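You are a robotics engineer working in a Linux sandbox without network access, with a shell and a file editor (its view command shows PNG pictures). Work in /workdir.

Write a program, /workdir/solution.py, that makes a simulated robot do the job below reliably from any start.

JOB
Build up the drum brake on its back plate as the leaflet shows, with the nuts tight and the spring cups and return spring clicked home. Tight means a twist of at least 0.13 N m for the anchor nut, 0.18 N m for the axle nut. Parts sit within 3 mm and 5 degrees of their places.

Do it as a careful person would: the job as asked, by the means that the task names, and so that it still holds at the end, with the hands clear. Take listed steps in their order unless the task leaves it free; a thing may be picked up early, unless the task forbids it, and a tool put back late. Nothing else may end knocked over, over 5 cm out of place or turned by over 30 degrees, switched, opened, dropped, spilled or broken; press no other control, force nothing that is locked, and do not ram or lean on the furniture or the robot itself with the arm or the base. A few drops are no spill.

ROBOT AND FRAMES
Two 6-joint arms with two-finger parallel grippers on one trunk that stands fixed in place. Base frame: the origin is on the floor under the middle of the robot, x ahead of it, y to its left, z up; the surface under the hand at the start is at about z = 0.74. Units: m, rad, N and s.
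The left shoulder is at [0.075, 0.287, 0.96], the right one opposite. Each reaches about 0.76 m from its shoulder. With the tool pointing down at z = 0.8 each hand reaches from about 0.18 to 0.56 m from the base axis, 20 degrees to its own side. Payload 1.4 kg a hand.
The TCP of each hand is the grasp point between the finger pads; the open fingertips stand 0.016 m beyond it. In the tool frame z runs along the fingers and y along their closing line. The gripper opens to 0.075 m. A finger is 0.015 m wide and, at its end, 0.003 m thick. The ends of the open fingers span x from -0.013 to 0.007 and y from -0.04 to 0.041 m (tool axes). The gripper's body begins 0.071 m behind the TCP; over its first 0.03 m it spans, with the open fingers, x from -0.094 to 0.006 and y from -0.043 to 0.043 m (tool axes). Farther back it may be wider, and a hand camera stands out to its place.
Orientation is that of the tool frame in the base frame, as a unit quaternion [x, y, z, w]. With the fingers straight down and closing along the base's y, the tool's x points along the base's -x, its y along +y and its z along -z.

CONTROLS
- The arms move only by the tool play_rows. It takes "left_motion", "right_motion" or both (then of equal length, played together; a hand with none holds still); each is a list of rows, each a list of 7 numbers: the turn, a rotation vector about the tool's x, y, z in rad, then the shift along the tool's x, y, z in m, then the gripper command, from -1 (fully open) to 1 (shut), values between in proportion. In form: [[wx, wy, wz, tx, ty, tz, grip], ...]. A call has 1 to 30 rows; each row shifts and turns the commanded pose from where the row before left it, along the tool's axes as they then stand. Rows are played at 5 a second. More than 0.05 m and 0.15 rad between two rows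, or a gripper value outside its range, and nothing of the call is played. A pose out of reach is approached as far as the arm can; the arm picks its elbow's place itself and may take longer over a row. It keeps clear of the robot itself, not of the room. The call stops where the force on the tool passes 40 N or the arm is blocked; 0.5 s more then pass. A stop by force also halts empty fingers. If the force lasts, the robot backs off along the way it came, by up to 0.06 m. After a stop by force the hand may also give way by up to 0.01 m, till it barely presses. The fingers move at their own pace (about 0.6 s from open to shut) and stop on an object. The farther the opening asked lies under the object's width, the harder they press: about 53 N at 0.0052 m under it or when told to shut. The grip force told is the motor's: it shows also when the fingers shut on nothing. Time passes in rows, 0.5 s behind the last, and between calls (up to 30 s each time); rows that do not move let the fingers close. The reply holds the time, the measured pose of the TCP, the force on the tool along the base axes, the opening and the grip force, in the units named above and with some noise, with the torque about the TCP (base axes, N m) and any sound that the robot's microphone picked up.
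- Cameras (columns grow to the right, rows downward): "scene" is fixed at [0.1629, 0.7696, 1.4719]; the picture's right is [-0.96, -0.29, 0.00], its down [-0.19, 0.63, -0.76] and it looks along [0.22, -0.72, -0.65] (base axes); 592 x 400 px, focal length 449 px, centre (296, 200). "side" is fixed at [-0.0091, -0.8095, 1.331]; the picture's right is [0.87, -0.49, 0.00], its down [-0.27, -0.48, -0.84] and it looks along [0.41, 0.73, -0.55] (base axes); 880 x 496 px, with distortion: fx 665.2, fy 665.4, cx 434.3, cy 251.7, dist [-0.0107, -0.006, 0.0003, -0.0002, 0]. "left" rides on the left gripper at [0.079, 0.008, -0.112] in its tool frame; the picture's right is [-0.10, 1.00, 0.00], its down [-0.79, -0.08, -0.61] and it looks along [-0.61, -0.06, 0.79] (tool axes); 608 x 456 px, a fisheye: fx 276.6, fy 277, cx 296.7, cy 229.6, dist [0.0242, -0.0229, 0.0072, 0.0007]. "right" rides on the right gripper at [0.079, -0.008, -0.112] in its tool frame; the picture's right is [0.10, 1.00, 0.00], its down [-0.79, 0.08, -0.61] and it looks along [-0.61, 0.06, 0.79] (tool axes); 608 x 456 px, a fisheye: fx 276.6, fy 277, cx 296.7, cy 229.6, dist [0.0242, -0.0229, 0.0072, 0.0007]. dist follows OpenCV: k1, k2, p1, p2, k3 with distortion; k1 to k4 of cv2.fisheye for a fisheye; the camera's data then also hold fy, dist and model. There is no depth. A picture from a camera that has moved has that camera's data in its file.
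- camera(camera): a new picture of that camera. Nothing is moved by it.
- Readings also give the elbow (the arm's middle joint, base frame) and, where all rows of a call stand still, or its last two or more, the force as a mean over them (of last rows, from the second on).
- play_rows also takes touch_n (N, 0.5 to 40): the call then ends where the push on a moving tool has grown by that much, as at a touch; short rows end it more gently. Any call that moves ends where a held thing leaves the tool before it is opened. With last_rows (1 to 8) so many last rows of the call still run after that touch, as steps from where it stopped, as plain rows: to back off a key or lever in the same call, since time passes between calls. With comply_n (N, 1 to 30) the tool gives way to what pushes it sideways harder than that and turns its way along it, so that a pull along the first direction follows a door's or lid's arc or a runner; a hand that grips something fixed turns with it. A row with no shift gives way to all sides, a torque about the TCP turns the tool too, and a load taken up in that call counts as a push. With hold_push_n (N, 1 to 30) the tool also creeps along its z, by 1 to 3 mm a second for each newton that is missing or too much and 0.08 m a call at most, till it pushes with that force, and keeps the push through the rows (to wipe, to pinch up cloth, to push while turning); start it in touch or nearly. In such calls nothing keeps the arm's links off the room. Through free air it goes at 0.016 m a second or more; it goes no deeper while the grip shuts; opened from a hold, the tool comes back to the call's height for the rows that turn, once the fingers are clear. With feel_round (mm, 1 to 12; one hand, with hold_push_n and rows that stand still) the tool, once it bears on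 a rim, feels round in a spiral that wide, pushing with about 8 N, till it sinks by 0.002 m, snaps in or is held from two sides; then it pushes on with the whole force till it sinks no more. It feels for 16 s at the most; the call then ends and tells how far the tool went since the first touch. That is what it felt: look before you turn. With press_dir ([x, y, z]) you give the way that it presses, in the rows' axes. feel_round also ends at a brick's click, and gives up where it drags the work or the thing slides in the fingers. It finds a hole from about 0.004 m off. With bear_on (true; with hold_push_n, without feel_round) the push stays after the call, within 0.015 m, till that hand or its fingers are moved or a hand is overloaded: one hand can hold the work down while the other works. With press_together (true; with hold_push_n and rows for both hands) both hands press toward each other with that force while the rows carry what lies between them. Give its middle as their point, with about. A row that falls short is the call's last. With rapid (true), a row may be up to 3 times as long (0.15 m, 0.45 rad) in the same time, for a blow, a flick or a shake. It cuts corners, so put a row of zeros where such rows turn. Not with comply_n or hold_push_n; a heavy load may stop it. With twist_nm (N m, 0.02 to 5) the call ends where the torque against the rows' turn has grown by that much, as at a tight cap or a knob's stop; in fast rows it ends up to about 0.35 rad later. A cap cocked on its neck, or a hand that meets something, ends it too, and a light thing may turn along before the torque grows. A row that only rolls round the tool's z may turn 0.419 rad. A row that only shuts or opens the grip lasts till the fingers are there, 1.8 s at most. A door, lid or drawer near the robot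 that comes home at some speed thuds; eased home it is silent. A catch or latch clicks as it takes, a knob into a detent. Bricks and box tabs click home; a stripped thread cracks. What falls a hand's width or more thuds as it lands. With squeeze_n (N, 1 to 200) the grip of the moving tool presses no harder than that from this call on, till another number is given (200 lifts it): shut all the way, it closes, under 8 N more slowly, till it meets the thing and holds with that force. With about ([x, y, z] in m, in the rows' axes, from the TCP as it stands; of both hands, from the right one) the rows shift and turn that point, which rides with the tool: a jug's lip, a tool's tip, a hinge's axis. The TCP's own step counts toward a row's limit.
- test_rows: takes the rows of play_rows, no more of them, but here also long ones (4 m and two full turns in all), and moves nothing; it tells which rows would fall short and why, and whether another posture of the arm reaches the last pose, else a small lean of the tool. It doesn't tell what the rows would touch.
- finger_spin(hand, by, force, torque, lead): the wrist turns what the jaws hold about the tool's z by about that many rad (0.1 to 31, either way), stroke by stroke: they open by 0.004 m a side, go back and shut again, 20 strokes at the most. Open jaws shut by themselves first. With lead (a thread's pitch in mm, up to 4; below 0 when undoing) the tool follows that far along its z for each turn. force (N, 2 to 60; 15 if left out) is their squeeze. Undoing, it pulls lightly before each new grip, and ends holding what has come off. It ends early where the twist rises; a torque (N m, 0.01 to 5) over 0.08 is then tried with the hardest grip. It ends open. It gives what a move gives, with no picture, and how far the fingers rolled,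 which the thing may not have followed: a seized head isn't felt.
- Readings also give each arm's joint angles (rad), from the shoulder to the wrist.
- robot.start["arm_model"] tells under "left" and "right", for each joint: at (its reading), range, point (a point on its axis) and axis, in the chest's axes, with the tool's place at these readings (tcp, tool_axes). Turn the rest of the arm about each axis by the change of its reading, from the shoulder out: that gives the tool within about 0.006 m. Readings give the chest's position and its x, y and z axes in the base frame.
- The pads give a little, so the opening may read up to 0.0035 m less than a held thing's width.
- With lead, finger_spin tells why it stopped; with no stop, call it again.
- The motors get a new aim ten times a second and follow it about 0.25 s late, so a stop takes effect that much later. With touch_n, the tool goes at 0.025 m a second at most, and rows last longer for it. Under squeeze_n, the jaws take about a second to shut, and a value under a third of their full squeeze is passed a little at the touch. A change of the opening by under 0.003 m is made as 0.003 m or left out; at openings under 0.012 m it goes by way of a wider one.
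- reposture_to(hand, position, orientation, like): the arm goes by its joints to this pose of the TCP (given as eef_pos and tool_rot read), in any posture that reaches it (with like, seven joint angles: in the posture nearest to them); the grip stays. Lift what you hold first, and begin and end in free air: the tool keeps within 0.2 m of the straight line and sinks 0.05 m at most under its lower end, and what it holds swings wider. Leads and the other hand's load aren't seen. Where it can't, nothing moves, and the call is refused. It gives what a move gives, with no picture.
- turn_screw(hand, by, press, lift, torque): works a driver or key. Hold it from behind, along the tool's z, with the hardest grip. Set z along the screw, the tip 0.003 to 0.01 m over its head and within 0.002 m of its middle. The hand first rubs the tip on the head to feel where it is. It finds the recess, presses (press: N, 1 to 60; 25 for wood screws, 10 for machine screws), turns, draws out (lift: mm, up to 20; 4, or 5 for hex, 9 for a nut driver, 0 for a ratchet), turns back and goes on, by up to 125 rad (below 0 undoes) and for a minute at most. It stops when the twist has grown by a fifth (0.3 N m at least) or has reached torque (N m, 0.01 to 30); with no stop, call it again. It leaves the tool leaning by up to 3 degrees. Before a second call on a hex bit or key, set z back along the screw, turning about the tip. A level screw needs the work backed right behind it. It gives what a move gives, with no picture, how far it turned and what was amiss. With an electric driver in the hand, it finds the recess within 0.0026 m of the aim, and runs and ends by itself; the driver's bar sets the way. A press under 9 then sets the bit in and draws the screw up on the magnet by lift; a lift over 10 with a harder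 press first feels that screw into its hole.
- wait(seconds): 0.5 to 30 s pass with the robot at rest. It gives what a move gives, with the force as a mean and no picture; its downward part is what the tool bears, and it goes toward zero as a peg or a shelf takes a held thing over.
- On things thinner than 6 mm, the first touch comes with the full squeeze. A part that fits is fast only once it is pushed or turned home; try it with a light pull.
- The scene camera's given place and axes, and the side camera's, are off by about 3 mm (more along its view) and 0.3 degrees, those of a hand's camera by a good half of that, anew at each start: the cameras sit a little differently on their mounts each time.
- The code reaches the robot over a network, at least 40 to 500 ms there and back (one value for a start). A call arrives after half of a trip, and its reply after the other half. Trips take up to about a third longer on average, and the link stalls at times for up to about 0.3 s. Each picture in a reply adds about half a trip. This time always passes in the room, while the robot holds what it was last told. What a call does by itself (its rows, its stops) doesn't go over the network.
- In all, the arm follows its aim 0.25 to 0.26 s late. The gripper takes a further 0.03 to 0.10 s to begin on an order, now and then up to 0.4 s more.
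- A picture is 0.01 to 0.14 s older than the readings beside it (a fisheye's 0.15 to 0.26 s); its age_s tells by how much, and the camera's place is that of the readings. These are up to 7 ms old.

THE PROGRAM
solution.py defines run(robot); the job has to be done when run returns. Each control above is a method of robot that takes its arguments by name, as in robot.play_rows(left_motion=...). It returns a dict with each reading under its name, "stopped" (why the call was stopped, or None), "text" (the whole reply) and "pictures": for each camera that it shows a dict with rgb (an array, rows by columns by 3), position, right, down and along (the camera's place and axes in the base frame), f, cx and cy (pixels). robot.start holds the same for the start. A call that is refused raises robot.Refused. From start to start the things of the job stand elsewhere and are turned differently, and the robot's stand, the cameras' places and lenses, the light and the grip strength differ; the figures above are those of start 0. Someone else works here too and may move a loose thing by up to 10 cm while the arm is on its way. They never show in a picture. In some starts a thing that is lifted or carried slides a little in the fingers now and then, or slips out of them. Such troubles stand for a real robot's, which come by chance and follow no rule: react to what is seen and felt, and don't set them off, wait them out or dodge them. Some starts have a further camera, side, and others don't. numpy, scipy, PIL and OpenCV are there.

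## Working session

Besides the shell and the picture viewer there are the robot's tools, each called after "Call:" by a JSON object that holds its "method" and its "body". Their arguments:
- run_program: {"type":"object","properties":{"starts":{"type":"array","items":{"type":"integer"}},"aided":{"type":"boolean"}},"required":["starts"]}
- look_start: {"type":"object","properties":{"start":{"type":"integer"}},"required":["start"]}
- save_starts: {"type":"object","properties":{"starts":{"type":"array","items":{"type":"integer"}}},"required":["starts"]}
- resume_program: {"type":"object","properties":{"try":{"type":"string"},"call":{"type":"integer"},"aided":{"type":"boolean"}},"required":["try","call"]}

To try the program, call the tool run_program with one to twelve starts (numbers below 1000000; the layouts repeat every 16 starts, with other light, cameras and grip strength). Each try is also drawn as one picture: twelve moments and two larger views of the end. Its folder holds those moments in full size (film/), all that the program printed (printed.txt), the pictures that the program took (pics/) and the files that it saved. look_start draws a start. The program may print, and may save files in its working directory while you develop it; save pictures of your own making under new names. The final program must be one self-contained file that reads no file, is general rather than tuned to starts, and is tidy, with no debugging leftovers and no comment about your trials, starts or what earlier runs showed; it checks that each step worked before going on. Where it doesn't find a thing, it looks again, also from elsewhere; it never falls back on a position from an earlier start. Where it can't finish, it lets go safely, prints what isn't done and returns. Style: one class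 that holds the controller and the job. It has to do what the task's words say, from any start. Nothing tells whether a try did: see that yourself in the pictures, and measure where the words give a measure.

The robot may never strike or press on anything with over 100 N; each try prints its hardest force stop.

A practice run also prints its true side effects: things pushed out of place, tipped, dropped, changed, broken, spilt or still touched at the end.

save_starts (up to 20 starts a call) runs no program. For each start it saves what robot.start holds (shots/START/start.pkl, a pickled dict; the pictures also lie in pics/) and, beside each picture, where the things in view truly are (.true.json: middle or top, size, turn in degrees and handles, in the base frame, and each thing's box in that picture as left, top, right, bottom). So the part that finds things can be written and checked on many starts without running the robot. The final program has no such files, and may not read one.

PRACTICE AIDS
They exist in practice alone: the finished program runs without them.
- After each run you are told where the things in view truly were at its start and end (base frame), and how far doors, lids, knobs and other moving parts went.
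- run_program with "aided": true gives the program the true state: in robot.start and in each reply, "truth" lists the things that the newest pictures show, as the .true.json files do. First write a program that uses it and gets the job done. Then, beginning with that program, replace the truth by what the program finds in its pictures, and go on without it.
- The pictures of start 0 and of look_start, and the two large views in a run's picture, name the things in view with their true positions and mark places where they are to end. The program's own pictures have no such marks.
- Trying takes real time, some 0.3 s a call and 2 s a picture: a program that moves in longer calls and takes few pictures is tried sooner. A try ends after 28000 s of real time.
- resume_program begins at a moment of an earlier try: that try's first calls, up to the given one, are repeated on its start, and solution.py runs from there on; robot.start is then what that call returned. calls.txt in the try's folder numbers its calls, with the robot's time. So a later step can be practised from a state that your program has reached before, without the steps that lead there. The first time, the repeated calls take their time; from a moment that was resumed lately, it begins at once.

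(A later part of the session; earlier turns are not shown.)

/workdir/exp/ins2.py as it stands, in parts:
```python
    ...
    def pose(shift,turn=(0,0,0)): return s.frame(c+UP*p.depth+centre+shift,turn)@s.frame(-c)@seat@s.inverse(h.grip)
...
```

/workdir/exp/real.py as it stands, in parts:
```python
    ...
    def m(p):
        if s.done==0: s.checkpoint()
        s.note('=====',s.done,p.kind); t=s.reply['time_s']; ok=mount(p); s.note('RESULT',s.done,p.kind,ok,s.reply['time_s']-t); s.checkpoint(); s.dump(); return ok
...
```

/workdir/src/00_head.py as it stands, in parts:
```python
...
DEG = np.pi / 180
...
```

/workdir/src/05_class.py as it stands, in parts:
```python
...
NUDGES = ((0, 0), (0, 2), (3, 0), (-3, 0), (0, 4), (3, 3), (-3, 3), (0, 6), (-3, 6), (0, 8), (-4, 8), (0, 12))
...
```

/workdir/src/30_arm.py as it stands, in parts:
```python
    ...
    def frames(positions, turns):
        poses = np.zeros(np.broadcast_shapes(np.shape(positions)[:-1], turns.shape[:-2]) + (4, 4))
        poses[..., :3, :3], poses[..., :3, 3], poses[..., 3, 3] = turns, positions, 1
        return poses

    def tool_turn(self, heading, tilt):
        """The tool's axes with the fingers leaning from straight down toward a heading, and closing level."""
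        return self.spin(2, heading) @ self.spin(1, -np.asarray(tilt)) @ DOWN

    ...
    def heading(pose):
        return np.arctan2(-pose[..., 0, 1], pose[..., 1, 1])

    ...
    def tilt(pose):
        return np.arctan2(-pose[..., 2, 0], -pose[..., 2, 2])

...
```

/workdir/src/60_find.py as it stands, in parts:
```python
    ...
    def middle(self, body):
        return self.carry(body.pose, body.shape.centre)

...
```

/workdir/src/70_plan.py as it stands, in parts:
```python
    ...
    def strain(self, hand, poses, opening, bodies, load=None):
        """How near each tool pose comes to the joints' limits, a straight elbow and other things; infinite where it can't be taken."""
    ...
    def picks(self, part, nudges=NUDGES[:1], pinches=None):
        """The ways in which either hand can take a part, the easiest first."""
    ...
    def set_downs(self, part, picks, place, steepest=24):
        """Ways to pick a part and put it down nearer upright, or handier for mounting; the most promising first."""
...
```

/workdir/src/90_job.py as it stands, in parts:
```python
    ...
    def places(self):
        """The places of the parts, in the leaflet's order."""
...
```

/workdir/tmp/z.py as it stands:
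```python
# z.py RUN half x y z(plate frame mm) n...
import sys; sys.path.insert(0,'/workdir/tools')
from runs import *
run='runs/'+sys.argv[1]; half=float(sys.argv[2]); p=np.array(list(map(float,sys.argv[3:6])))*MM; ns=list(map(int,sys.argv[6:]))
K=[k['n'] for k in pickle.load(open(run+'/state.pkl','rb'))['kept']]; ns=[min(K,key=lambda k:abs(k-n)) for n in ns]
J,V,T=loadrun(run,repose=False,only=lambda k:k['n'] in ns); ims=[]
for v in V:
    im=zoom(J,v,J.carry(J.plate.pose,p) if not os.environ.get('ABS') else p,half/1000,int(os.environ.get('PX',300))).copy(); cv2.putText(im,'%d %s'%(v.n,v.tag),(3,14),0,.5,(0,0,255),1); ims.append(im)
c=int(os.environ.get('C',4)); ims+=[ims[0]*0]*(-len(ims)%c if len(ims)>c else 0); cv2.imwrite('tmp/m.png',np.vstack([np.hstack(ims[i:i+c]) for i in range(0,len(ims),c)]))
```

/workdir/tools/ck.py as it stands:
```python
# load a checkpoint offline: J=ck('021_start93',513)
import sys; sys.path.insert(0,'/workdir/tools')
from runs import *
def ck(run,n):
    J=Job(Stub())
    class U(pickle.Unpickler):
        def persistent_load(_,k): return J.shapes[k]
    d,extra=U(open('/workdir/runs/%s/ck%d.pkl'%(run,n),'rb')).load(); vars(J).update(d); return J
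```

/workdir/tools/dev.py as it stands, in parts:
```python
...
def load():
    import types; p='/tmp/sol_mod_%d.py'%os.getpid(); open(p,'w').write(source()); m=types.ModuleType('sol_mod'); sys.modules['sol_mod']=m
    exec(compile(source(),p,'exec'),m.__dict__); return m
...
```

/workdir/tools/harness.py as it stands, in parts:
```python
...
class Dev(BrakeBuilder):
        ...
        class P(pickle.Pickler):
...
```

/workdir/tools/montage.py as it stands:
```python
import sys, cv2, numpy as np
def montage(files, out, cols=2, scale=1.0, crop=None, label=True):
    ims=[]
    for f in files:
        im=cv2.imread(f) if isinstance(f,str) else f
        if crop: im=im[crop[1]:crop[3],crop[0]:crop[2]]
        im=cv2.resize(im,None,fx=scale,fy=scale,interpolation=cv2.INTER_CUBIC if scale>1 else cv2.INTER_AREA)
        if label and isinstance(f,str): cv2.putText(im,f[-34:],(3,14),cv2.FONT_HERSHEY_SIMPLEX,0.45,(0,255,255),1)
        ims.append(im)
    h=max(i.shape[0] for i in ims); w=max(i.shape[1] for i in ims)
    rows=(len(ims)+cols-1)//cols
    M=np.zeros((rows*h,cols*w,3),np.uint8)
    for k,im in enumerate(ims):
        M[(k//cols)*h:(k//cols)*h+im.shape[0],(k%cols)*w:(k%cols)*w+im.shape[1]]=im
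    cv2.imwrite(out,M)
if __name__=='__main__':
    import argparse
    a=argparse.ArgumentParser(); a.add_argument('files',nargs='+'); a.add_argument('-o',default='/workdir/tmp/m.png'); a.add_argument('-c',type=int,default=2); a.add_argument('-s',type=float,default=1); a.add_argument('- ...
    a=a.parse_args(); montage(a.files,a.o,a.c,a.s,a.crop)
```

```bash
cd /workdir; PX=260 C=6 python tmp/z.py 027_start116 35 82 0 5 164 176 185 200 202 204; cp tmp/m.png tmp/a.png;  PX=260 C=6 python tmp/z.py 027_start114 45 82 10 25 351 367 370 386 388 390 415 418 424 430 438 477 506 522 555 600 700 800; python -c "
import cv2,numpy as np
cv2.imwrite('tmp/m.png',np.vstack([cv2.imread('tmp/a.png'),cv2.imread('tmp/m.png')]))"; sed -n '/===== 2 /,/RESULT 2/p' runs/027_start116/log.txt | grep -E "settle|sight " | sed -n 8,50p | cut -c1-130 | cut -d' ' -f1,4-; grep calibrated runs/027_start116/log.txt | tail -1; grep calibrated runs/027_start114/log.txt | tail -1
```

```text
151 settle right [0.20 0.54 -0.07 0.31 0.05 0.32] [-3.04 0.39 -4.91]
152 settle right [0.08 0.14 0.09 -0.07 0.18 0.01] [-0.82 -0.34 -1.43]
153 resight cam bush 0.425 [1.93 -0.13 0.39]
154 settle right [0.10 -0.05 0.06 0.07 -0.02 -0.01] [-1.04 0.61 -0.12]
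160 settle right [0.10 0.95 0.65 -0.08 0.41 0.42] [-4.41 -0.55 -15.55]
161 settle right [0.05 -0.16 1.08 -0.26 0.03 0.23] [-2.95 0.14 -4.84]
162 settle right [0.00 -0.02 -1.93 0.74 -0.10 -0.04] [4.02 1.18 11.61]
163 settle right [-0.09 0.06 -0.73 -0.05 -0.18 0.02] [2.66 -0.18 4.60]
164 sight right 0.351 564 [-0.0369 0.1419 -0.0942] [0.0775 -0.0352 0.1253]
165 settle right [-0.03 -4.14 7.82 -4.09 -0.24 0.24] [-2.55 -0.14 5.17]
166 settle right [0.08 -3.20 4.52 -2.66 0.14 -0.06] [0.80 0.86 12.60]
167 settle right [-0.03 -0.25 1.79 -0.78 -0.05 -0.18] [-4.56 -1.41 -7.31]
168 settle right [-0.05 -2.78 5.80 -2.84 -0.23 0.13] [-3.69 -0.78 0.11]
169 sight right 0.312 537 [-3.44 -0.17 3.32] [-0.2087 0.021 0.0856]
170 settle right [0.04 0.49 -2.70 1.39 0.01 0.04] [4.25 1.73 8.92]
171 settle right [-0.01 -0.18 0.32 -0.08 -0.24 0.02] [-0.9145 0.4117 -0.1213]
176 sight right 0.321 518 [1.77 -1.17 -2.41] [0.1961 0.0594 0.0837]
177 settle right [0.05 -1.38 0.13 0.55 0.67 0.81] [1.91 -0.20 12.34]
178 settle right [-0.10 -0.44 -1.59 1.53 0.17 1.17] [3.60 -0.68 11.27]
179 settle right [-0.07 -0.89 -0.55 0.54 -0.00 0.87] [2.72 -0.07 12.25]
180 settle right [-0.06 1.19 0.40 -3.80 -1.22 -1.67] [4.04 2.18 -4.47]
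185 sight right 0.309 430 [0.30 -0.65 1.90] [0.11 3.03 0.27]
186 settle right [-0.01 0.63 -0.12 -0.63 0.14 -0.78] [1.73 -0.66 -5.13]
187 settle right [-0.07 0.92 -0.90 0.13 0.16 -0.31] [1.49 -1.45 -5.07]
188 settle right [-0.06 0.37 0.16 -0.48 0.43 -0.01] [1.07 -1.86 -4.79]
189 settle right [-0.09 0.90 -0.50 0.44 0.78 -0.35] [0.23 -3.64 -9.03]
200 sight right 0.22 552 [-1.04 0.45 1.27] [-0.832 0.5658 -0.0733]
202 sight right 0.275 641 [-0.03 1.50 0.96] [0.25 1.22 -0.25]
204 sight right 0.205 612 [-1.07 0.88 -0.71] [0.04 1.11 -0.15]
258 sight left 0.468 350 [-0.1666 0.5737 0.4964] [-0.0563 -0.0389 -0.0089]
258 sight left 0.503 176 [-0.419 0.5775 0.2459] [0.0971 0.029 -0.0497]
258 sight left 0.418 208 [-1.02 -0.37 0.70] [-0.0293 0.0398 0.0694]
258 sight left 0.417 410 [0.26 1.27 0.44] [-0.0318 0.0276 -0.0593]
258 sight left 0.343 627 [0.96 1.04 1.44] [0.0104 -0.2046 -0.1781]
258 sight left 0.298 1054 [0.1698 0.1427 0.395] [-0.0314 -0.0689 0.0591]
258 sight left 0.298 945 [0.7477 0.9385 0.596] [0.2385 -0.0112 -0.0475]
258 sight left 0.333 423 [-0.42 0.61 1.08] [0.2327 0.3102 0.0755]
258 sight left 0.261 917 [-1.37 0.75 0.94] [0.1656 0.1276 0.0197]
258 sight left 0.259 784 [-0.2442 0.1414 0.7029] [0.1295 0.0229 0.1274]
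258 sight right 0.21 553 [1.22 0.11 0.06] [0.0082 -0.0283 -0.0769]
258 sight right 0.243 232 [0.6312 0.6156 -0.219] [0.1923 -0.2168 -0.0023]
258 sight right 0.219 706 [0.9542 0.558 0.2523] [0.0387 -0.1006 -0.1324]
258 sight right 0.225 629 [0.8079 -0.0553 -0.3769] [-0.1042 -0.0332 0.0627]
53 122 167 calibrated 25 2.62 [0.6062 -0.0758 0.7909 -0.0024] [-0.28 0.74 -0.63 3.97 -1.16 0.40] [0.31 0.52 0.16 1.59 1.62 1.63]
59 163 179 calibrated 22 4.86 [0.4557 -0.0254 0.7922 -0.0013] [0.35 -0.15 0.47 -2.51 1.82 -4.00] [0.40 -0.45 0.25 0.98 1.58 2.74]
```

View /workdir/tmp/m.png

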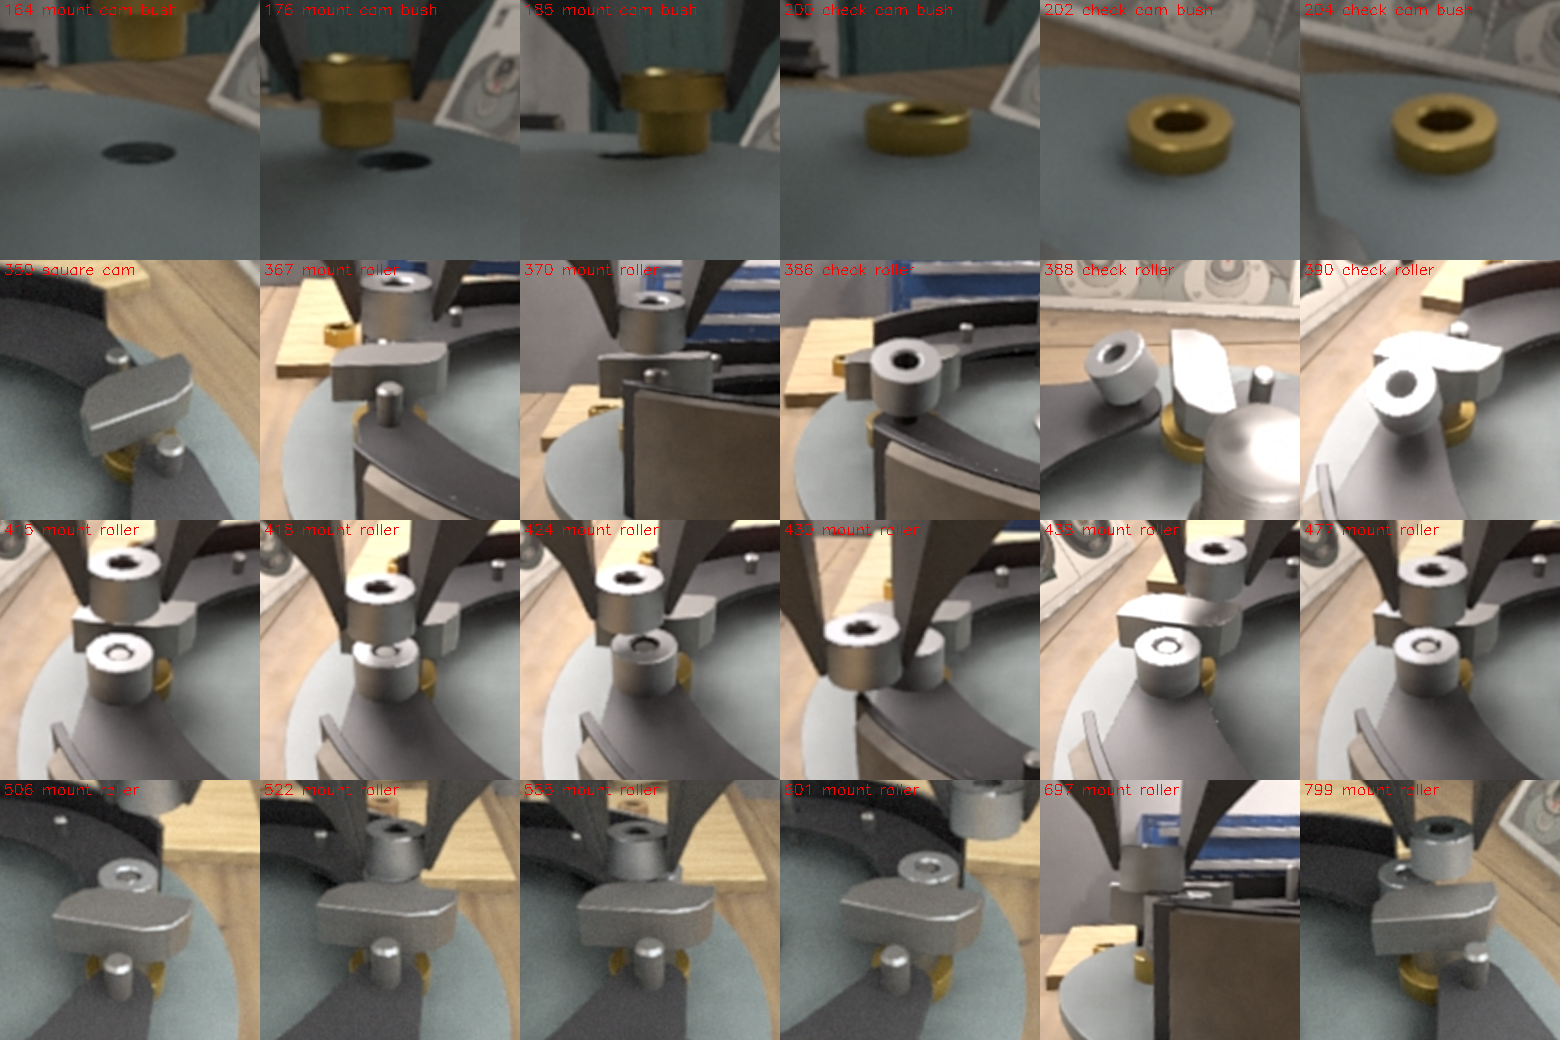

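```bash
cd /workdir; grep -c "PLATE TURNED" runs/02[567]*/log.txt | grep -v ":0"; grep -h " located " runs/027*/log.txt | sed 's/[][]//g' | awk '{y=$8<0?-$8:$8; r=sqrt($6*$6+$7*$7); n++; if(y>1.5)a++; if(y>2.5)b++; if(r>5)c++; if(r>8)d++} END{print n,a,b,c,d}'; python - <<'E'
import glob,re
for f in sorted(glob.glob('/workdir/runs/02[4567]*/log.txt')):
    L=[l.split(' ',3)[3].strip() for l in open(f) if len(l.split(' ',3))>3 and l[0].isdigit()]
    kind=None
    for i,l in enumerate(L):
        if l.startswith('====='): kind=l.split(' ',2)[2]
        if l=='PUT True':
            w=[x for x in L[max(0,i-4):i] if x.startswith(('wiggled','lowered'))]
            nxt=next((x for x in L[i:] if x.startswith(('NOT SEATED','RESULT'))),'')
            if kind=='roller' or nxt.startswith('NOT'): print(f[14:27],kind,' | '.join(x[:36] for x in w),'NOT' if nxt.startswith('NOT') else '')
E
```

```text
runs/027_start116/log.txt:1
757 13 2 21 8
025_start84/l roller lowered [-4.64 -1.13 5.41] 6 | wiggled [-3.48 -0.65 7.38] 5.34 [1.9 
026_start100/ roller lowered [-0.14 -0.58 7.19] 6 | wiggled [0.17 0.46 7.13] 3.15 [1.64  
026_start100/ roller lowered [-1.82 -0.67 1.42] 4 | wiggled [-0.91 -0.86 1.10] 5.13 [0.0 
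026_start101/ left shoe lowered [-1.86 -0.06 0.42] 13 | wiggled [-1.08 -0.03 1.14] 4.01 [1.5 | lowered [-0.80 -1.60 3.84] 0 NOT
026_start101/ roller lowered [0.09 -1.69 1.69] 0.5 | wiggled [-0.74 -1.55 1.98] 5.57 [1.3 | lowered [-3.19 -3.47 1.99] 0 
026_start101/ roller lowered [-0.34 1.27 0.87] 0.5 | wiggled [0.64 0.77 2.27] 5 [-1.11 2. | lowered [2.17 0.21 0.46] 0 
026_start102/ roller lowered [-0.08 1.04 0.68] 0.5 | wiggled [-0.17 0.31 1.08] 5.69 [-0.9 | lowered [-1.78 -1.09 -0.06] 0 
026_start102/ roller lowered [0.14 2.94 -0.22] 2 | wiggled [0.86 1.27 -0.34] 9.71 [-1.2 
026_start103/ roller lowered [0.94 4.48 -1.44] 2 | wiggled [0.53 1.81 -1.09] 5.09 [-0.4 
026_start103/ roller lowered [0.53 -2.12 -2.40] 0.5 | wiggled [0.26 -1.50 -2.57] 6.23 [1.0 | lowered [-0.62 0.43 -2.06] 0 
026_start104/ left shoe lowered [-2.75 0.18 1.21] 13 | wiggled [-1.18 0.66 2.02] 3.15 [1.57 | lowered [-1.26 -1.58 2.73] 0 NOT
026_start104/ roller lowered [3.50 7.58 -5.74] 2 | wiggled [3.92 5.97 -5.39] 11 [-1.39  NOT
026_start105/ roller lowered [-3.79 -2.53 1.61] 0.5 | wiggled [-2.09 -1.05 1.06] 4.1 [-0.0 | lowered [-3.61 -2.02 1.83] 0 
026_start105/ roller lowered [-4.48 -0.83 -0.44] 2 | wiggled [-4.13 -0.16 -0.62] 0.803 [0 
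026_start106/ roller lowered [-2.31 -2.35 1.48] 2 | wiggled [-1.83 -2.57 0.55] 3.46 [1.0 
026_start106/ roller lowered [-1.47 0.91 -0.06] 0.5 | wiggled [-0.581 0.4443 -0.3214] 4.16 | lowered [0.0316 0.1069 -0.1962] 0 
026_start108/ roller lowered [0.51 -2.88 -1.03] 2 | wiggled [-0.13 -2.65 -1.20] 5.39 [2. 
026_start109/ roller lowered [0.71 -0.42 5.03] 6 | wiggled [1.10 -0.32 4.49] 4.26 [1.02 
026_start110/ roller lowered [-1.85 -2.27 1.56] 2 | wiggled [-2.26 -1.51 0.69] 2.87 [-0. 
026_start110/ roller lowered [-0.42 -1.30 0.50] 4 | wiggled [0.53 -1.80 0.88] 5.96 [-0.0 
026_start96/l roller lowered [-0.39 -0.58 -1.46] 2 | wiggled [-0.72 -1.47 -1.56] 5.9 [0.4 
026_start96/l roller lowered [0.21 3.78 0.53] 0.5 | wiggled [0.84 2.70 -0.11] 6.68 [1.83 | lowered [-0.45 3.70 0.75] 0 
026_start97/l roller lowered [-1.34 -3.76 5.42] 0.5 | wiggled [0.04 -2.69 5.50] 3.59 [-0.6 | lowered [-0.76 -3.18 0.02] 0 
026_start97/l roller lowered [-1.42 -2.06 -1.67] 2 | wiggled [-1.06 -3.08 -0.95] 4.05 [0. 
027_start114/ roller lowered [2.56 9.13 6.05] 2 | wiggled [1.81 6.04 8.95] 7.08 [-1.07 NOT
027_start115/ roller lowered [-2.31 1.37 -1.35] 2 | wiggled [-1.55 -0.01 -1.58] 6.02 [0. 
027_start115/ roller lowered [-2.02 4.36 0.82] 0.5 | wiggled [-1.28 3.97 0.62] 5.08 [-0.0 | lowered [-0.48 4.41 0.58] 0 
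027_start116/ cam bush lowered [-0.29 -1.87 3.96] 6 | wiggled [0.54 -4.67 3.66] 2.53 [0.39 NOT
027_start120/ roller lowered [0.497 -0.7483 0.6405] 0.5 | wiggled [-0.20 -2.19 0.36] 4 [-0.55  | lowered [-2.33 -4.74 -0.49] 0 
027_start120/ roller lowered [-2.65 2.06 5.37] 2 | wiggled [0.46 -0.04 7.30] 7.04 [-0.8 
027_start123/ roller lowered [0.37 1.73 -0.96] 0.5 | wiggled [0.2237 0.6644 -0.3399] 6.23 | lowered [-1.76 -0.33 -0.00] 0 
027_start123/ roller lowered [2.56 -1.79 -1.07] 4 | wiggled [2.27 -2.22 -0.93] 5.17 [1.0 
027_start123/ steady spring lowered [-6.15 3.32 1.91] 9 | wiggled [-5.00 3.35 -0.37] 3.9 [0.83 | lowered [-4.86 2.80 -0.11] 2 NOT
027_start124/ roller lowered [-1.93 1.39 -1.05] 2 | wiggled [-0.64 1.83 -0.99] 4.2 [-0.3 
027_start124/ roller lowered [0.1813 -0.7257 0.2832] 2 | wiggled [0.484 0.5737 0.3024] 5.64 [ 
027_start126/ roller lowered [-3.87 0.20 3.00] 2 | wiggled [-2.89 1.92 0.73] 4.41 [0.05 
027_start126/ roller lowered [0.31 1.25 -0.45] 4 | wiggled [1.23 0.58 -0.57] 4.36 [-0.0 
027_start126/ anchor nut lowered [2.10 -6.23 1.95] 7 | wiggled [3.35 -6.94 3.24] 4.54 [2.45 NOT
027_start127/ roller lowered [-0.4896 -0.9878 0.3818] 2 | wiggled [-0.66 -1.76 0.18] 6.49 [-1. 
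027_start127/ roller lowered [-1.42 0.95 -0.41] 2 | wiggled [-0.88 1.94 -0.59] 3.76 [-0. 
```

```bash
cd /workdir; cat > tmp/q20.py <<'E'
import sys; sys.path.insert(0,'/workdir/tools')
from ck import *
import time
for run,n in (('027_start122',445),('027_start125',476)):
    J=ck(run,n); place=[p for p,_ in zip(J.places(),range(6))][-1]; J.site=place; J.spent=[]
    part=next(p for p in J.loose if p.kind=='camshaft')
    print(run,J.middle(part),part.pose[:3,2],part.pose[:3,1],[(p.kind,J.middle(p).round(3)) for p in J.loose if np.linalg.norm(J.middle(p)-J.middle(part))<.12])
    t=time.time(); P=J.picks(part,G['NUDGES'] if 'G' in globals() else NUDGES); print(len(P),time.time()-t)
    for p in P[:12]: print(p.hand.name,round(p.strain,2),p.width,round(J.tilt(p.pose)/DEG),round(J.heading(p.pose)/DEG))
    for pick,seat,res in list(__import__('itertools').islice(J.set_downs(part,P,place),12)): print('  down',pick.hand.name,pick.width,J.middle(res).round(3),res.pose[:3,2].round(2))
E
python tmp/q20.py 2>&1 | tail -60; cat tools/runs.py | head -30; cat tools/dev.py | head -30
```

```text
027_start122 [ 0.423 -0.259  0.762] [0.99  0.024 0.142] [ 0.037  0.911 -0.411] [('camshaft', array([ 0.423, -0.259,  0.762])), ('roller', array([ 0.517, -0.269,  0.759])), ('washer', array([ 0.448, -0.297,  0.76 ]))]
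Traceback (most recent call last):
  File "/workdir/tmp/q20.py", line 8, in <module>
    t=time.time(); P=J.picks(part,G['NUDGES'] if 'G' in globals() else NUDGES); print(len(P),time.time()-t)
                                                                       ^^^^^^
NameError: name 'NUDGES' is not defined
import sys; sys.path.insert(0,'/workdir/tools')
from dev import *
M=load(); R=M.Record; MM=1e-3; DEG=np.pi/180
class Stub:
    def __init__(s): s.start=pickle.load(open('/workdir/shots/0/start.pkl','rb'))
class Job(M.BrakeBuilder):
    def note(s,*a):
        if s.verbose: print(*[np.round(x,3) if isinstance(x,(float,np.ndarray,np.floating)) else x for x in a])
    def keep(s,v): pass
    verbose=False
_sh=None
def loadrun(run,repose=True,only=None,tail=False):
    global _sh
    if _sh is not None: Job.make_shapes=lambda s:_sh
    J=Job(Stub()); _sh=J.shapes; st=pickle.load(open(run+'/state.pkl','rb')); J.plate.pose=J.surroundings.pose=st['plate']; J.plate_guess=st['plate'][:3,3].copy(); H={h.name:h for h in J.hands}
    for n,h in H.items():
        h.model,h.mount=st['hands'][n]
        if len(h.model)>18: J.set_model(h,np.r_[h.model,np.zeros(23-len(h.model))])
    J.sightings=[R(**{**x,'hand':H[x['hand']]}) for x in st['sightings']]
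    V=[]; T={}; J.boards=[J.body(*b) for b in st.get('boards',[])]
    F=sorted([f for f in glob.glob(run+'/pics/*.png') if f.endswith(('left.png','right.png')) and not os.path.basename(f).startswith('000')],key=lambda f:int(os.path.basename(f).split('_')[0]))
    for k,f in zip(st['kept'],F[len(F)-len(st['kept']):] if tail else F):
        assert k['hand'] in f; f=[f]
        if only and not only(k): continue
        v=J.make_view(pic(f[0])); v.__dict__.update(k); v.hand=H[k['hand']]; v.lit=v.free.copy(); J.mask_gripper(v); v.f=f[0]
        if repose: J.repose(v)
        V.append(v); t=k['truth']
        for t in (t['things'] if isinstance(t,dict) else t or []): T[t['name'],tuple(t['centre'])]=t
    return J,V,list(T.values())
def zoom(J,v,c,half,px=300,gamma=0.8):
import sys,glob,os,pickle,json
sys.path.insert(0,'/workdir/tools')
import numpy as np, cv2
from montage import montage
np.set_printoptions(precision=3,suppress=True,linewidth=200)
def source():
    fs=sorted(glob.glob('/workdir/src/[0-9]*.py')); return ''.join(open(f).read() for f in fs)
def load():
    import types; p='/tmp/sol_mod_%d.py'%os.getpid(); open(p,'w').write(source()); m=types.ModuleType('sol_mod'); sys.modules['sol_mod']=m
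    exec(compile(source(),p,'exec'),m.__dict__); return m
def pic(path):
    c=json.load(open(path.replace('.png','.json'))); c['rgb']=cv2.imread(path)[:,:,::-1].copy(); return c
def overlay(J,view,bodies,others=(),s=3,crop=None,gamma=0.8,size=None):
    e=J.visible_edges(view,bodies,others)
    if crop is None:
        if len(e.pixels)==0: crop=(0,0,608,300)
        elif size: c=((e.pixels.min(0)+e.pixels.max(0))/2).astype(int); crop=(max(0,c[0]-size//2),max(0,c[1]-size//2),max(0,c[0]-size//2)+size,max(0,c[1]-size//2)+size)
        else: a=np.maximum(e.pixels.min(0)-10,0).astype(int); b=(e.pixels.max(0)+10).astype(int); crop=(*a,*b)
    im=view.rgb[crop[1]:crop[3],crop[0]:crop[2],::-1]; im=(255*(im/255.)**gamma).astype(np.uint8)
    im=cv2.resize(im,None,fx=s,fy=s,interpolation=cv2.INTER_CUBIC)
    if len(e.pixels):
        sup=J.edge_support(view,e)[0]
        for p,k in zip(e.pixels,sup):
            q=((p-crop[:2]+0.5)*s-0.5); cv2.circle(im,tuple(np.round(q*16).astype(int)),12,(0,255,0) if k>0.4 else (0,0,255),-1,cv2.LINE_AA,4)
    return im
```

```bash
cd /workdir; export OMP_NUM_THREADS=1 OPENBLAS_NUM_THREADS=1; sed -i "s/G\['NUDGES'\] if 'G' in globals() else NUDGES/M.NUDGES/" tmp/q20.py; python tmp/q20.py 2>&1 | tail -60; ABS=1 PX=400 python tmp/z.py 027_start122 60 423 -259 762 266 268; cp tmp/m.png tmp/a.png;  ABS=1 PX=400 python tmp/z.py 027_start125 60 430 62 750 309 311;  python -c "
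import cv2,numpy as np
cv2.imwrite('tmp/m.png',np.hstack([cv2.imread('tmp/a.png'),cv2.imread('tmp/m.png')]))"
```

```text
027_start122 [ 0.423 -0.259  0.762] [0.99  0.024 0.142] [ 0.037  0.911 -0.411] [('camshaft', array([ 0.423, -0.259,  0.762])), ('roller', array([ 0.517, -0.269,  0.759])), ('washer', array([ 0.448, -0.297,  0.76 ]))]
15 0.1274704933166504
right 0.49 0.013000000000000001 15 1
right 0.51 0.013000000000000001 20 1
right 0.52 0.013000000000000001 25 1
right 0.55 0.013000000000000001 30 1
right 0.59 0.013000000000000001 35 1
right 0.63 0.013000000000000001 40 1
right 0.68 0.013000000000000001 45 1
right 0.7 0.013000000000000001 48 1
right 0.72 0.013000000000000001 49 1
right 0.73 0.013000000000000001 50 1
right 0.75 0.013000000000000001 51 1
right 0.77 0.013000000000000001 52 1
  down right 0.013000000000000001 [ 0.406 -0.155  0.752] [0.86 0.5  0.07]
  down right 0.013000000000000001 [ 0.426 -0.355  0.764] [ 0.5  -0.86  0.07]
  down right 0.013000000000000001 [ 0.406 -0.155  0.752] [ 1.   -0.    0.07]
  down right 0.013000000000000001 [ 0.406 -0.155  0.752] [0.86 0.5  0.07]
  down right 0.013000000000000001 [ 0.426 -0.355  0.764] [ 0.5  -0.86  0.07]
  down right 0.013000000000000001 [ 0.406 -0.155  0.752] [ 1.   -0.    0.07]
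  down right 0.013000000000000001 [ 0.406 -0.155  0.752] [0.86 0.5  0.07]
  down right 0.013000000000000001 [ 0.426 -0.355  0.764] [ 0.5  -0.86  0.07]
  down right 0.013000000000000001 [ 0.406 -0.155  0.752] [ 1.   -0.    0.07]
  down right 0.013000000000000001 [ 0.406 -0.195  0.766] [ 0. -0. -1.]
  down right 0.013000000000000001 [ 0.426 -0.355  0.778] [ 0.  0. -1.]
  down right 0.013000000000000001 [ 0.406 -0.195  0.766] [-0.  0. -1.]
027_start125 [0.43  0.062 0.749] [0.7   0.711 0.07 ] [-0.713  0.702 -0.   ] [('camshaft', array([0.43 , 0.062, 0.749])), ('cup', array([ 0.384, -0.025,  0.745]))]
39 0.4568667411804199
right 0.55 0.013000000000000001 30 45
right 0.59 0.013000000000000001 35 45
left 0.61 0.013000000000000001 -5 -135
right 0.63 0.013000000000000001 40 45
left 0.64 0.013000000000000001 30 45
left 0.65 0.013000000000000001 -10 -135
left 0.66 0.013000000000000001 0 -135
left 0.68 0.013000000000000001 35 45
right 0.68 0.013000000000000001 45 45
left 0.68 0.013000000000000001 -15 -135
right 0.7 0.013000000000000001 48 45
right 0.72 0.013000000000000001 49 45
  down right 0.013000000000000001 [ 0.405 -0.145  0.75 ] [0.86 0.5  0.07]
  down right 0.013000000000000001 [ 0.445 -0.305  0.762] [1.   0.   0.07]
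  down right 0.013000000000000001 [ 0.405 -0.145  0.75 ] [1.   0.   0.07]
  down right 0.013000000000000001 [ 0.405 -0.145  0.75 ] [0.86 0.5  0.07]
  down right 0.013000000000000001 [ 0.445 -0.305  0.762] [1.   0.   0.07]
  down right 0.013000000000000001 [ 0.405 -0.145  0.75 ] [1.   0.   0.07]
  down right 0.013000000000000001 [ 0.405 -0.145  0.75 ] [0.86 0.5  0.07]
  down right 0.013000000000000001 [ 0.445 -0.305  0.762] [1.   0.   0.07]
  down right 0.013000000000000001 [ 0.405 -0.145  0.75 ] [1.   0.   0.07]
  down left 0.013000000000000001 [ 0.405 -0.065  0.75 ] [0.86 0.5  0.07]
  down left 0.013000000000000001 [0.525 0.175 0.762] [-0.26 -0.96  0.07]
  down left 0.013000000000000001 [0.405 0.015 0.75 ] [0.26 0.96 0.07]
```

View /workdir/tmp/m.png

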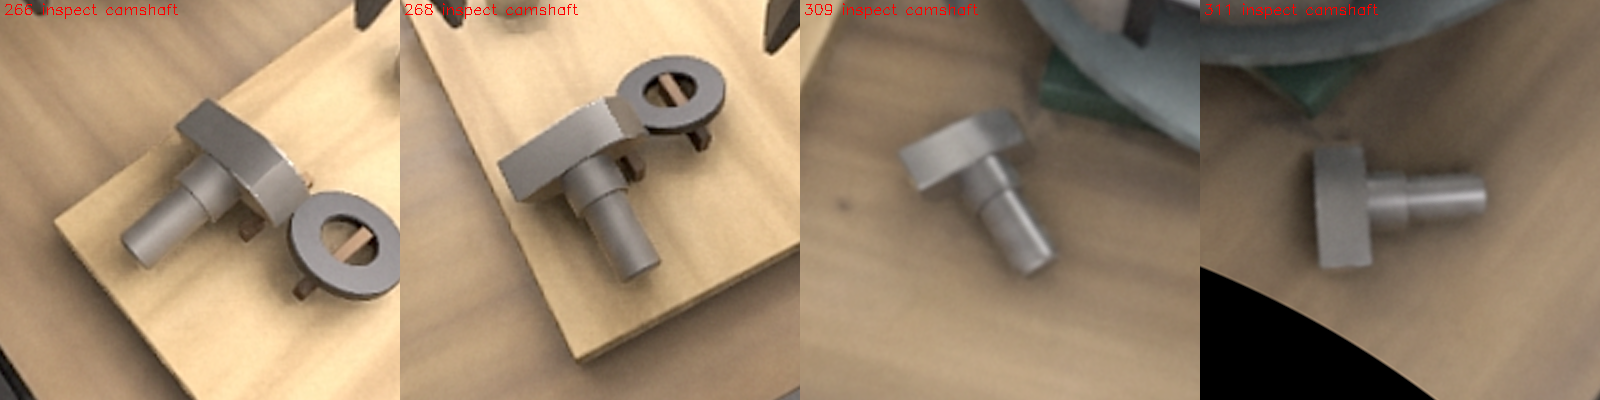

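```bash
cd /workdir; export OMP_NUM_THREADS=1 OPENBLAS_NUM_THREADS=1; cat > tmp/q21.py <<'E'
import sys; sys.path.insert(0,'/workdir/tools')
from ck import *
import time
for run,n,m in (('027_start119',276,283),('027_start125',256,293),('027_start114',246,285)):
    K=[k for k in pickle.load(open('runs/'+run+'/state.pkl','rb'))['kept'] if m-4<=k['n']<m+40]
    for k in K:
        c=[(p[:3,3].round(3),p[:3,2].round(2),p[:3,1].round(2),s) for kind,p,s in k['loose'] if kind=='camshaft']
        if k['held']: c=[(k['pose']@np.linalg.inv(np.eye(4)))[:3,3].round(3),k['grip'][:3,2].round(2)]
        print(run,k['n'],k['tag'],c)
E
python tmp/q21.py | cut -c1-200; cat > tmp/q22.py <<'E'
import sys; sys.path.insert(0,'/workdir/tools')
from ck import *
J=ck('027_start125',256); h=J.hands[1]
for z in (.755,.785):
  for r in np.arange(.2,.5,.03):
    t=np.arange(-60,90,2.5)*DEG; P=J.frames(h.shoulder*[1,1,0]+[r,0,z],J.tool_turn(0*t,t)); s=J.strain(h,P,.05,[]); ok=t[np.isfinite(s)]/DEG; ok2=t[s<1.5]/DEG
    print(z,round(r,2),ok[[0,-1]] if len(ok) else None,ok2[[0,-1]] if len(ok2) else None)
E
python tmp/q22.py
```

```text
027_start119 280 inspect camshaft [(array([ 0.343, -0.045,  0.741]), array([ 0., -0.,  1.]), array([-0.97, -0.25,  0.  ]), False)]
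027_start119 283 take camshaft [(array([ 0.329, -0.057,  0.748]), array([ 0.48, -0.88,  0.07]), array([0.88, 0.48, 0.  ]), False)]
027_start119 294 set down camshaft [array([ 0.422, -0.334,  0.924]), array([ 0.66, -0.  , -0.75])]
027_start119 301 inspect camshaft [(array([ 0.415, -0.355,  0.753]), array([ 0., -0.,  1.]), array([ 1.,  0., -0.]), False)]
027_start119 303 inspect camshaft [(array([ 0.415, -0.355,  0.753]), array([ 0., -0.,  1.]), array([ 1.,  0., -0.]), False)]
027_start119 306 inspect roller []
027_start119 308 inspect roller []
027_start119 311 inspect anchor nut []
027_start119 313 inspect anchor nut []
027_start119 315 inspect cup []
027_start119 317 inspect cup []
027_start119 320 inspect anchor nut []
027_start119 322 inspect anchor nut []
027_start125 290 inspect camshaft [(array([0.481, 0.279, 0.76 ]), array([-0.91, -0.41,  0.07]), array([ 0.41, -0.91, -0.  ]), False)]
027_start125 293 take camshaft [(array([0.48 , 0.279, 0.76 ]), array([-0.91, -0.42,  0.07]), array([ 0.42, -0.91, -0.  ]), False)]
027_start125 302 set down camshaft [array([0.407, 0.023, 0.912]), array([ 0.57,  0.  , -0.82])]
027_start125 309 inspect camshaft [(array([0.405, 0.035, 0.741]), array([-0., -0.,  1.]), array([-0.87,  0.5 ,  0.  ]), False)]
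027_start125 311 inspect camshaft [(array([0.405, 0.035, 0.741]), array([-0., -0.,  1.]), array([-0.87,  0.5 ,  0.  ]), False)]
027_start125 314 inspect cup [(array([0.412, 0.044, 0.748]), array([0.7 , 0.71, 0.07]), array([-0.71,  0.7 , -0.  ]), True)]
027_start125 316 inspect cup [(array([0.412, 0.044, 0.748]), array([0.7 , 0.71, 0.07]), array([-0.71,  0.7 , -0.  ]), True)]
027_start125 318 inspect anchor nut [(array([0.412, 0.044, 0.748]), array([0.7 , 0.71, 0.07]), array([-0.71,  0.7 , -0.  ]), True)]
027_start125 320 inspect anchor nut [(array([0.412, 0.044, 0.748]), array([0.7 , 0.71, 0.07]), array([-0.71,  0.7 , -0.  ]), True)]
027_start125 322 inspect roller [(array([0.412, 0.044, 0.748]), array([0.7 , 0.71, 0.07]), array([-0.71,  0.7 , -0.  ]), True)]
027_start125 324 inspect roller [(array([0.412, 0.044, 0.748]), array([0.7 , 0.71, 0.07]), array([-0.71,  0.7 , -0.  ]), True)]
027_start125 327 inspect anchor nut [(array([0.412, 0.044, 0.748]), array([0.7 , 0.71, 0.07]), array([-0.71,  0.7 , -0.  ]), True)]
027_start125 329 inspect anchor nut [(array([0.412, 0.044, 0.748]), array([0.7 , 0.71, 0.07]), array([-0.71,  0.7 , -0.  ]), True)]
027_start125 331 inspect roller [(array([0.412, 0.044, 0.748]), array([0.7 , 0.71, 0.07]), array([-0.71,  0.7 , -0.  ]), True)]
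027_start114 281 inspect camshaft [(array([0.359, 0.118, 0.748]), array([ 0.08, -0.99,  0.07]), array([1.  , 0.08, 0.  ]), False)]
027_start114 283 inspect camshaft [(array([0.359, 0.118, 0.748]), array([ 0.08, -0.99,  0.07]), array([1.  , 0.08, 0.  ]), False)]
027_start114 286 take camshaft [(array([0.361, 0.12 , 0.748]), array([ 0.08, -0.99,  0.07]), array([ 1.  ,  0.08, -0.  ]), False)]
027_start114 298 set down camshaft [array([0.297, 0.148, 0.857]), array([-0.93, -0.  ,  0.36])]
027_start114 305 inspect camshaft [(array([0.402, 0.168, 0.761]), array([0.96, 0.26, 0.07]), array([-0.26,  0.97, -0.  ]), False)]
027_start114 307 inspect camshaft [(array([0.402, 0.168, 0.761]), array([0.96, 0.26, 0.07]), array([-0.26,  0.97, -0.  ]), False)]
027_start114 313 take camshaft [(array([0.402, 0.167, 0.762]), array([0.96, 0.27, 0.07]), array([-0.27,  0.96, -0.  ]), False)]
027_start114 319 mount camshaft [array([0.395, 0.187, 0.934]), array([-0.95,  0.  , -0.33])]
027_start114 323 mount camshaft [array([0.558, 0.115, 0.829]), array([-0.96,  0.  , -0.29])]
0.755 0.2 None None
0.755 0.23 None None
0.755 0.26 None None
0.755 0.29 None None
0.755 0.32 [52.5 52.5] None
0.755 0.35 [52.5 52.5] None
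0.755 0.38 [52.5 52.5] None
0.755 0.41 [52.5 52.5] None
0.755 0.44 [52.5 52.5] None
0.755 0.47 [52.5 52.5] None
0.785 0.2 [-55.    7.5] [-52.5   7.5]
0.785 0.23 [-47.5  15. ] [-47.5  15. ]
0.785 0.26 [-42.5  27.5] [-42.5  27.5]
0.785 0.29 [-35.  45.] [-35.  45.]
0.785 0.32 [-30.  55.] [-30.  55.]
0.785 0.35 [-25.   62.5] [-25.   62.5]
0.785 0.38 [-20.   62.5] [-20.   62.5]
0.785 0.41 [-15.   62.5] [-15.   62.5]
0.785 0.44 [-7.5 62.5] [-7.5 62.5]
0.785 0.47 [ 0.  62.5] [ 0.  62.5]
```

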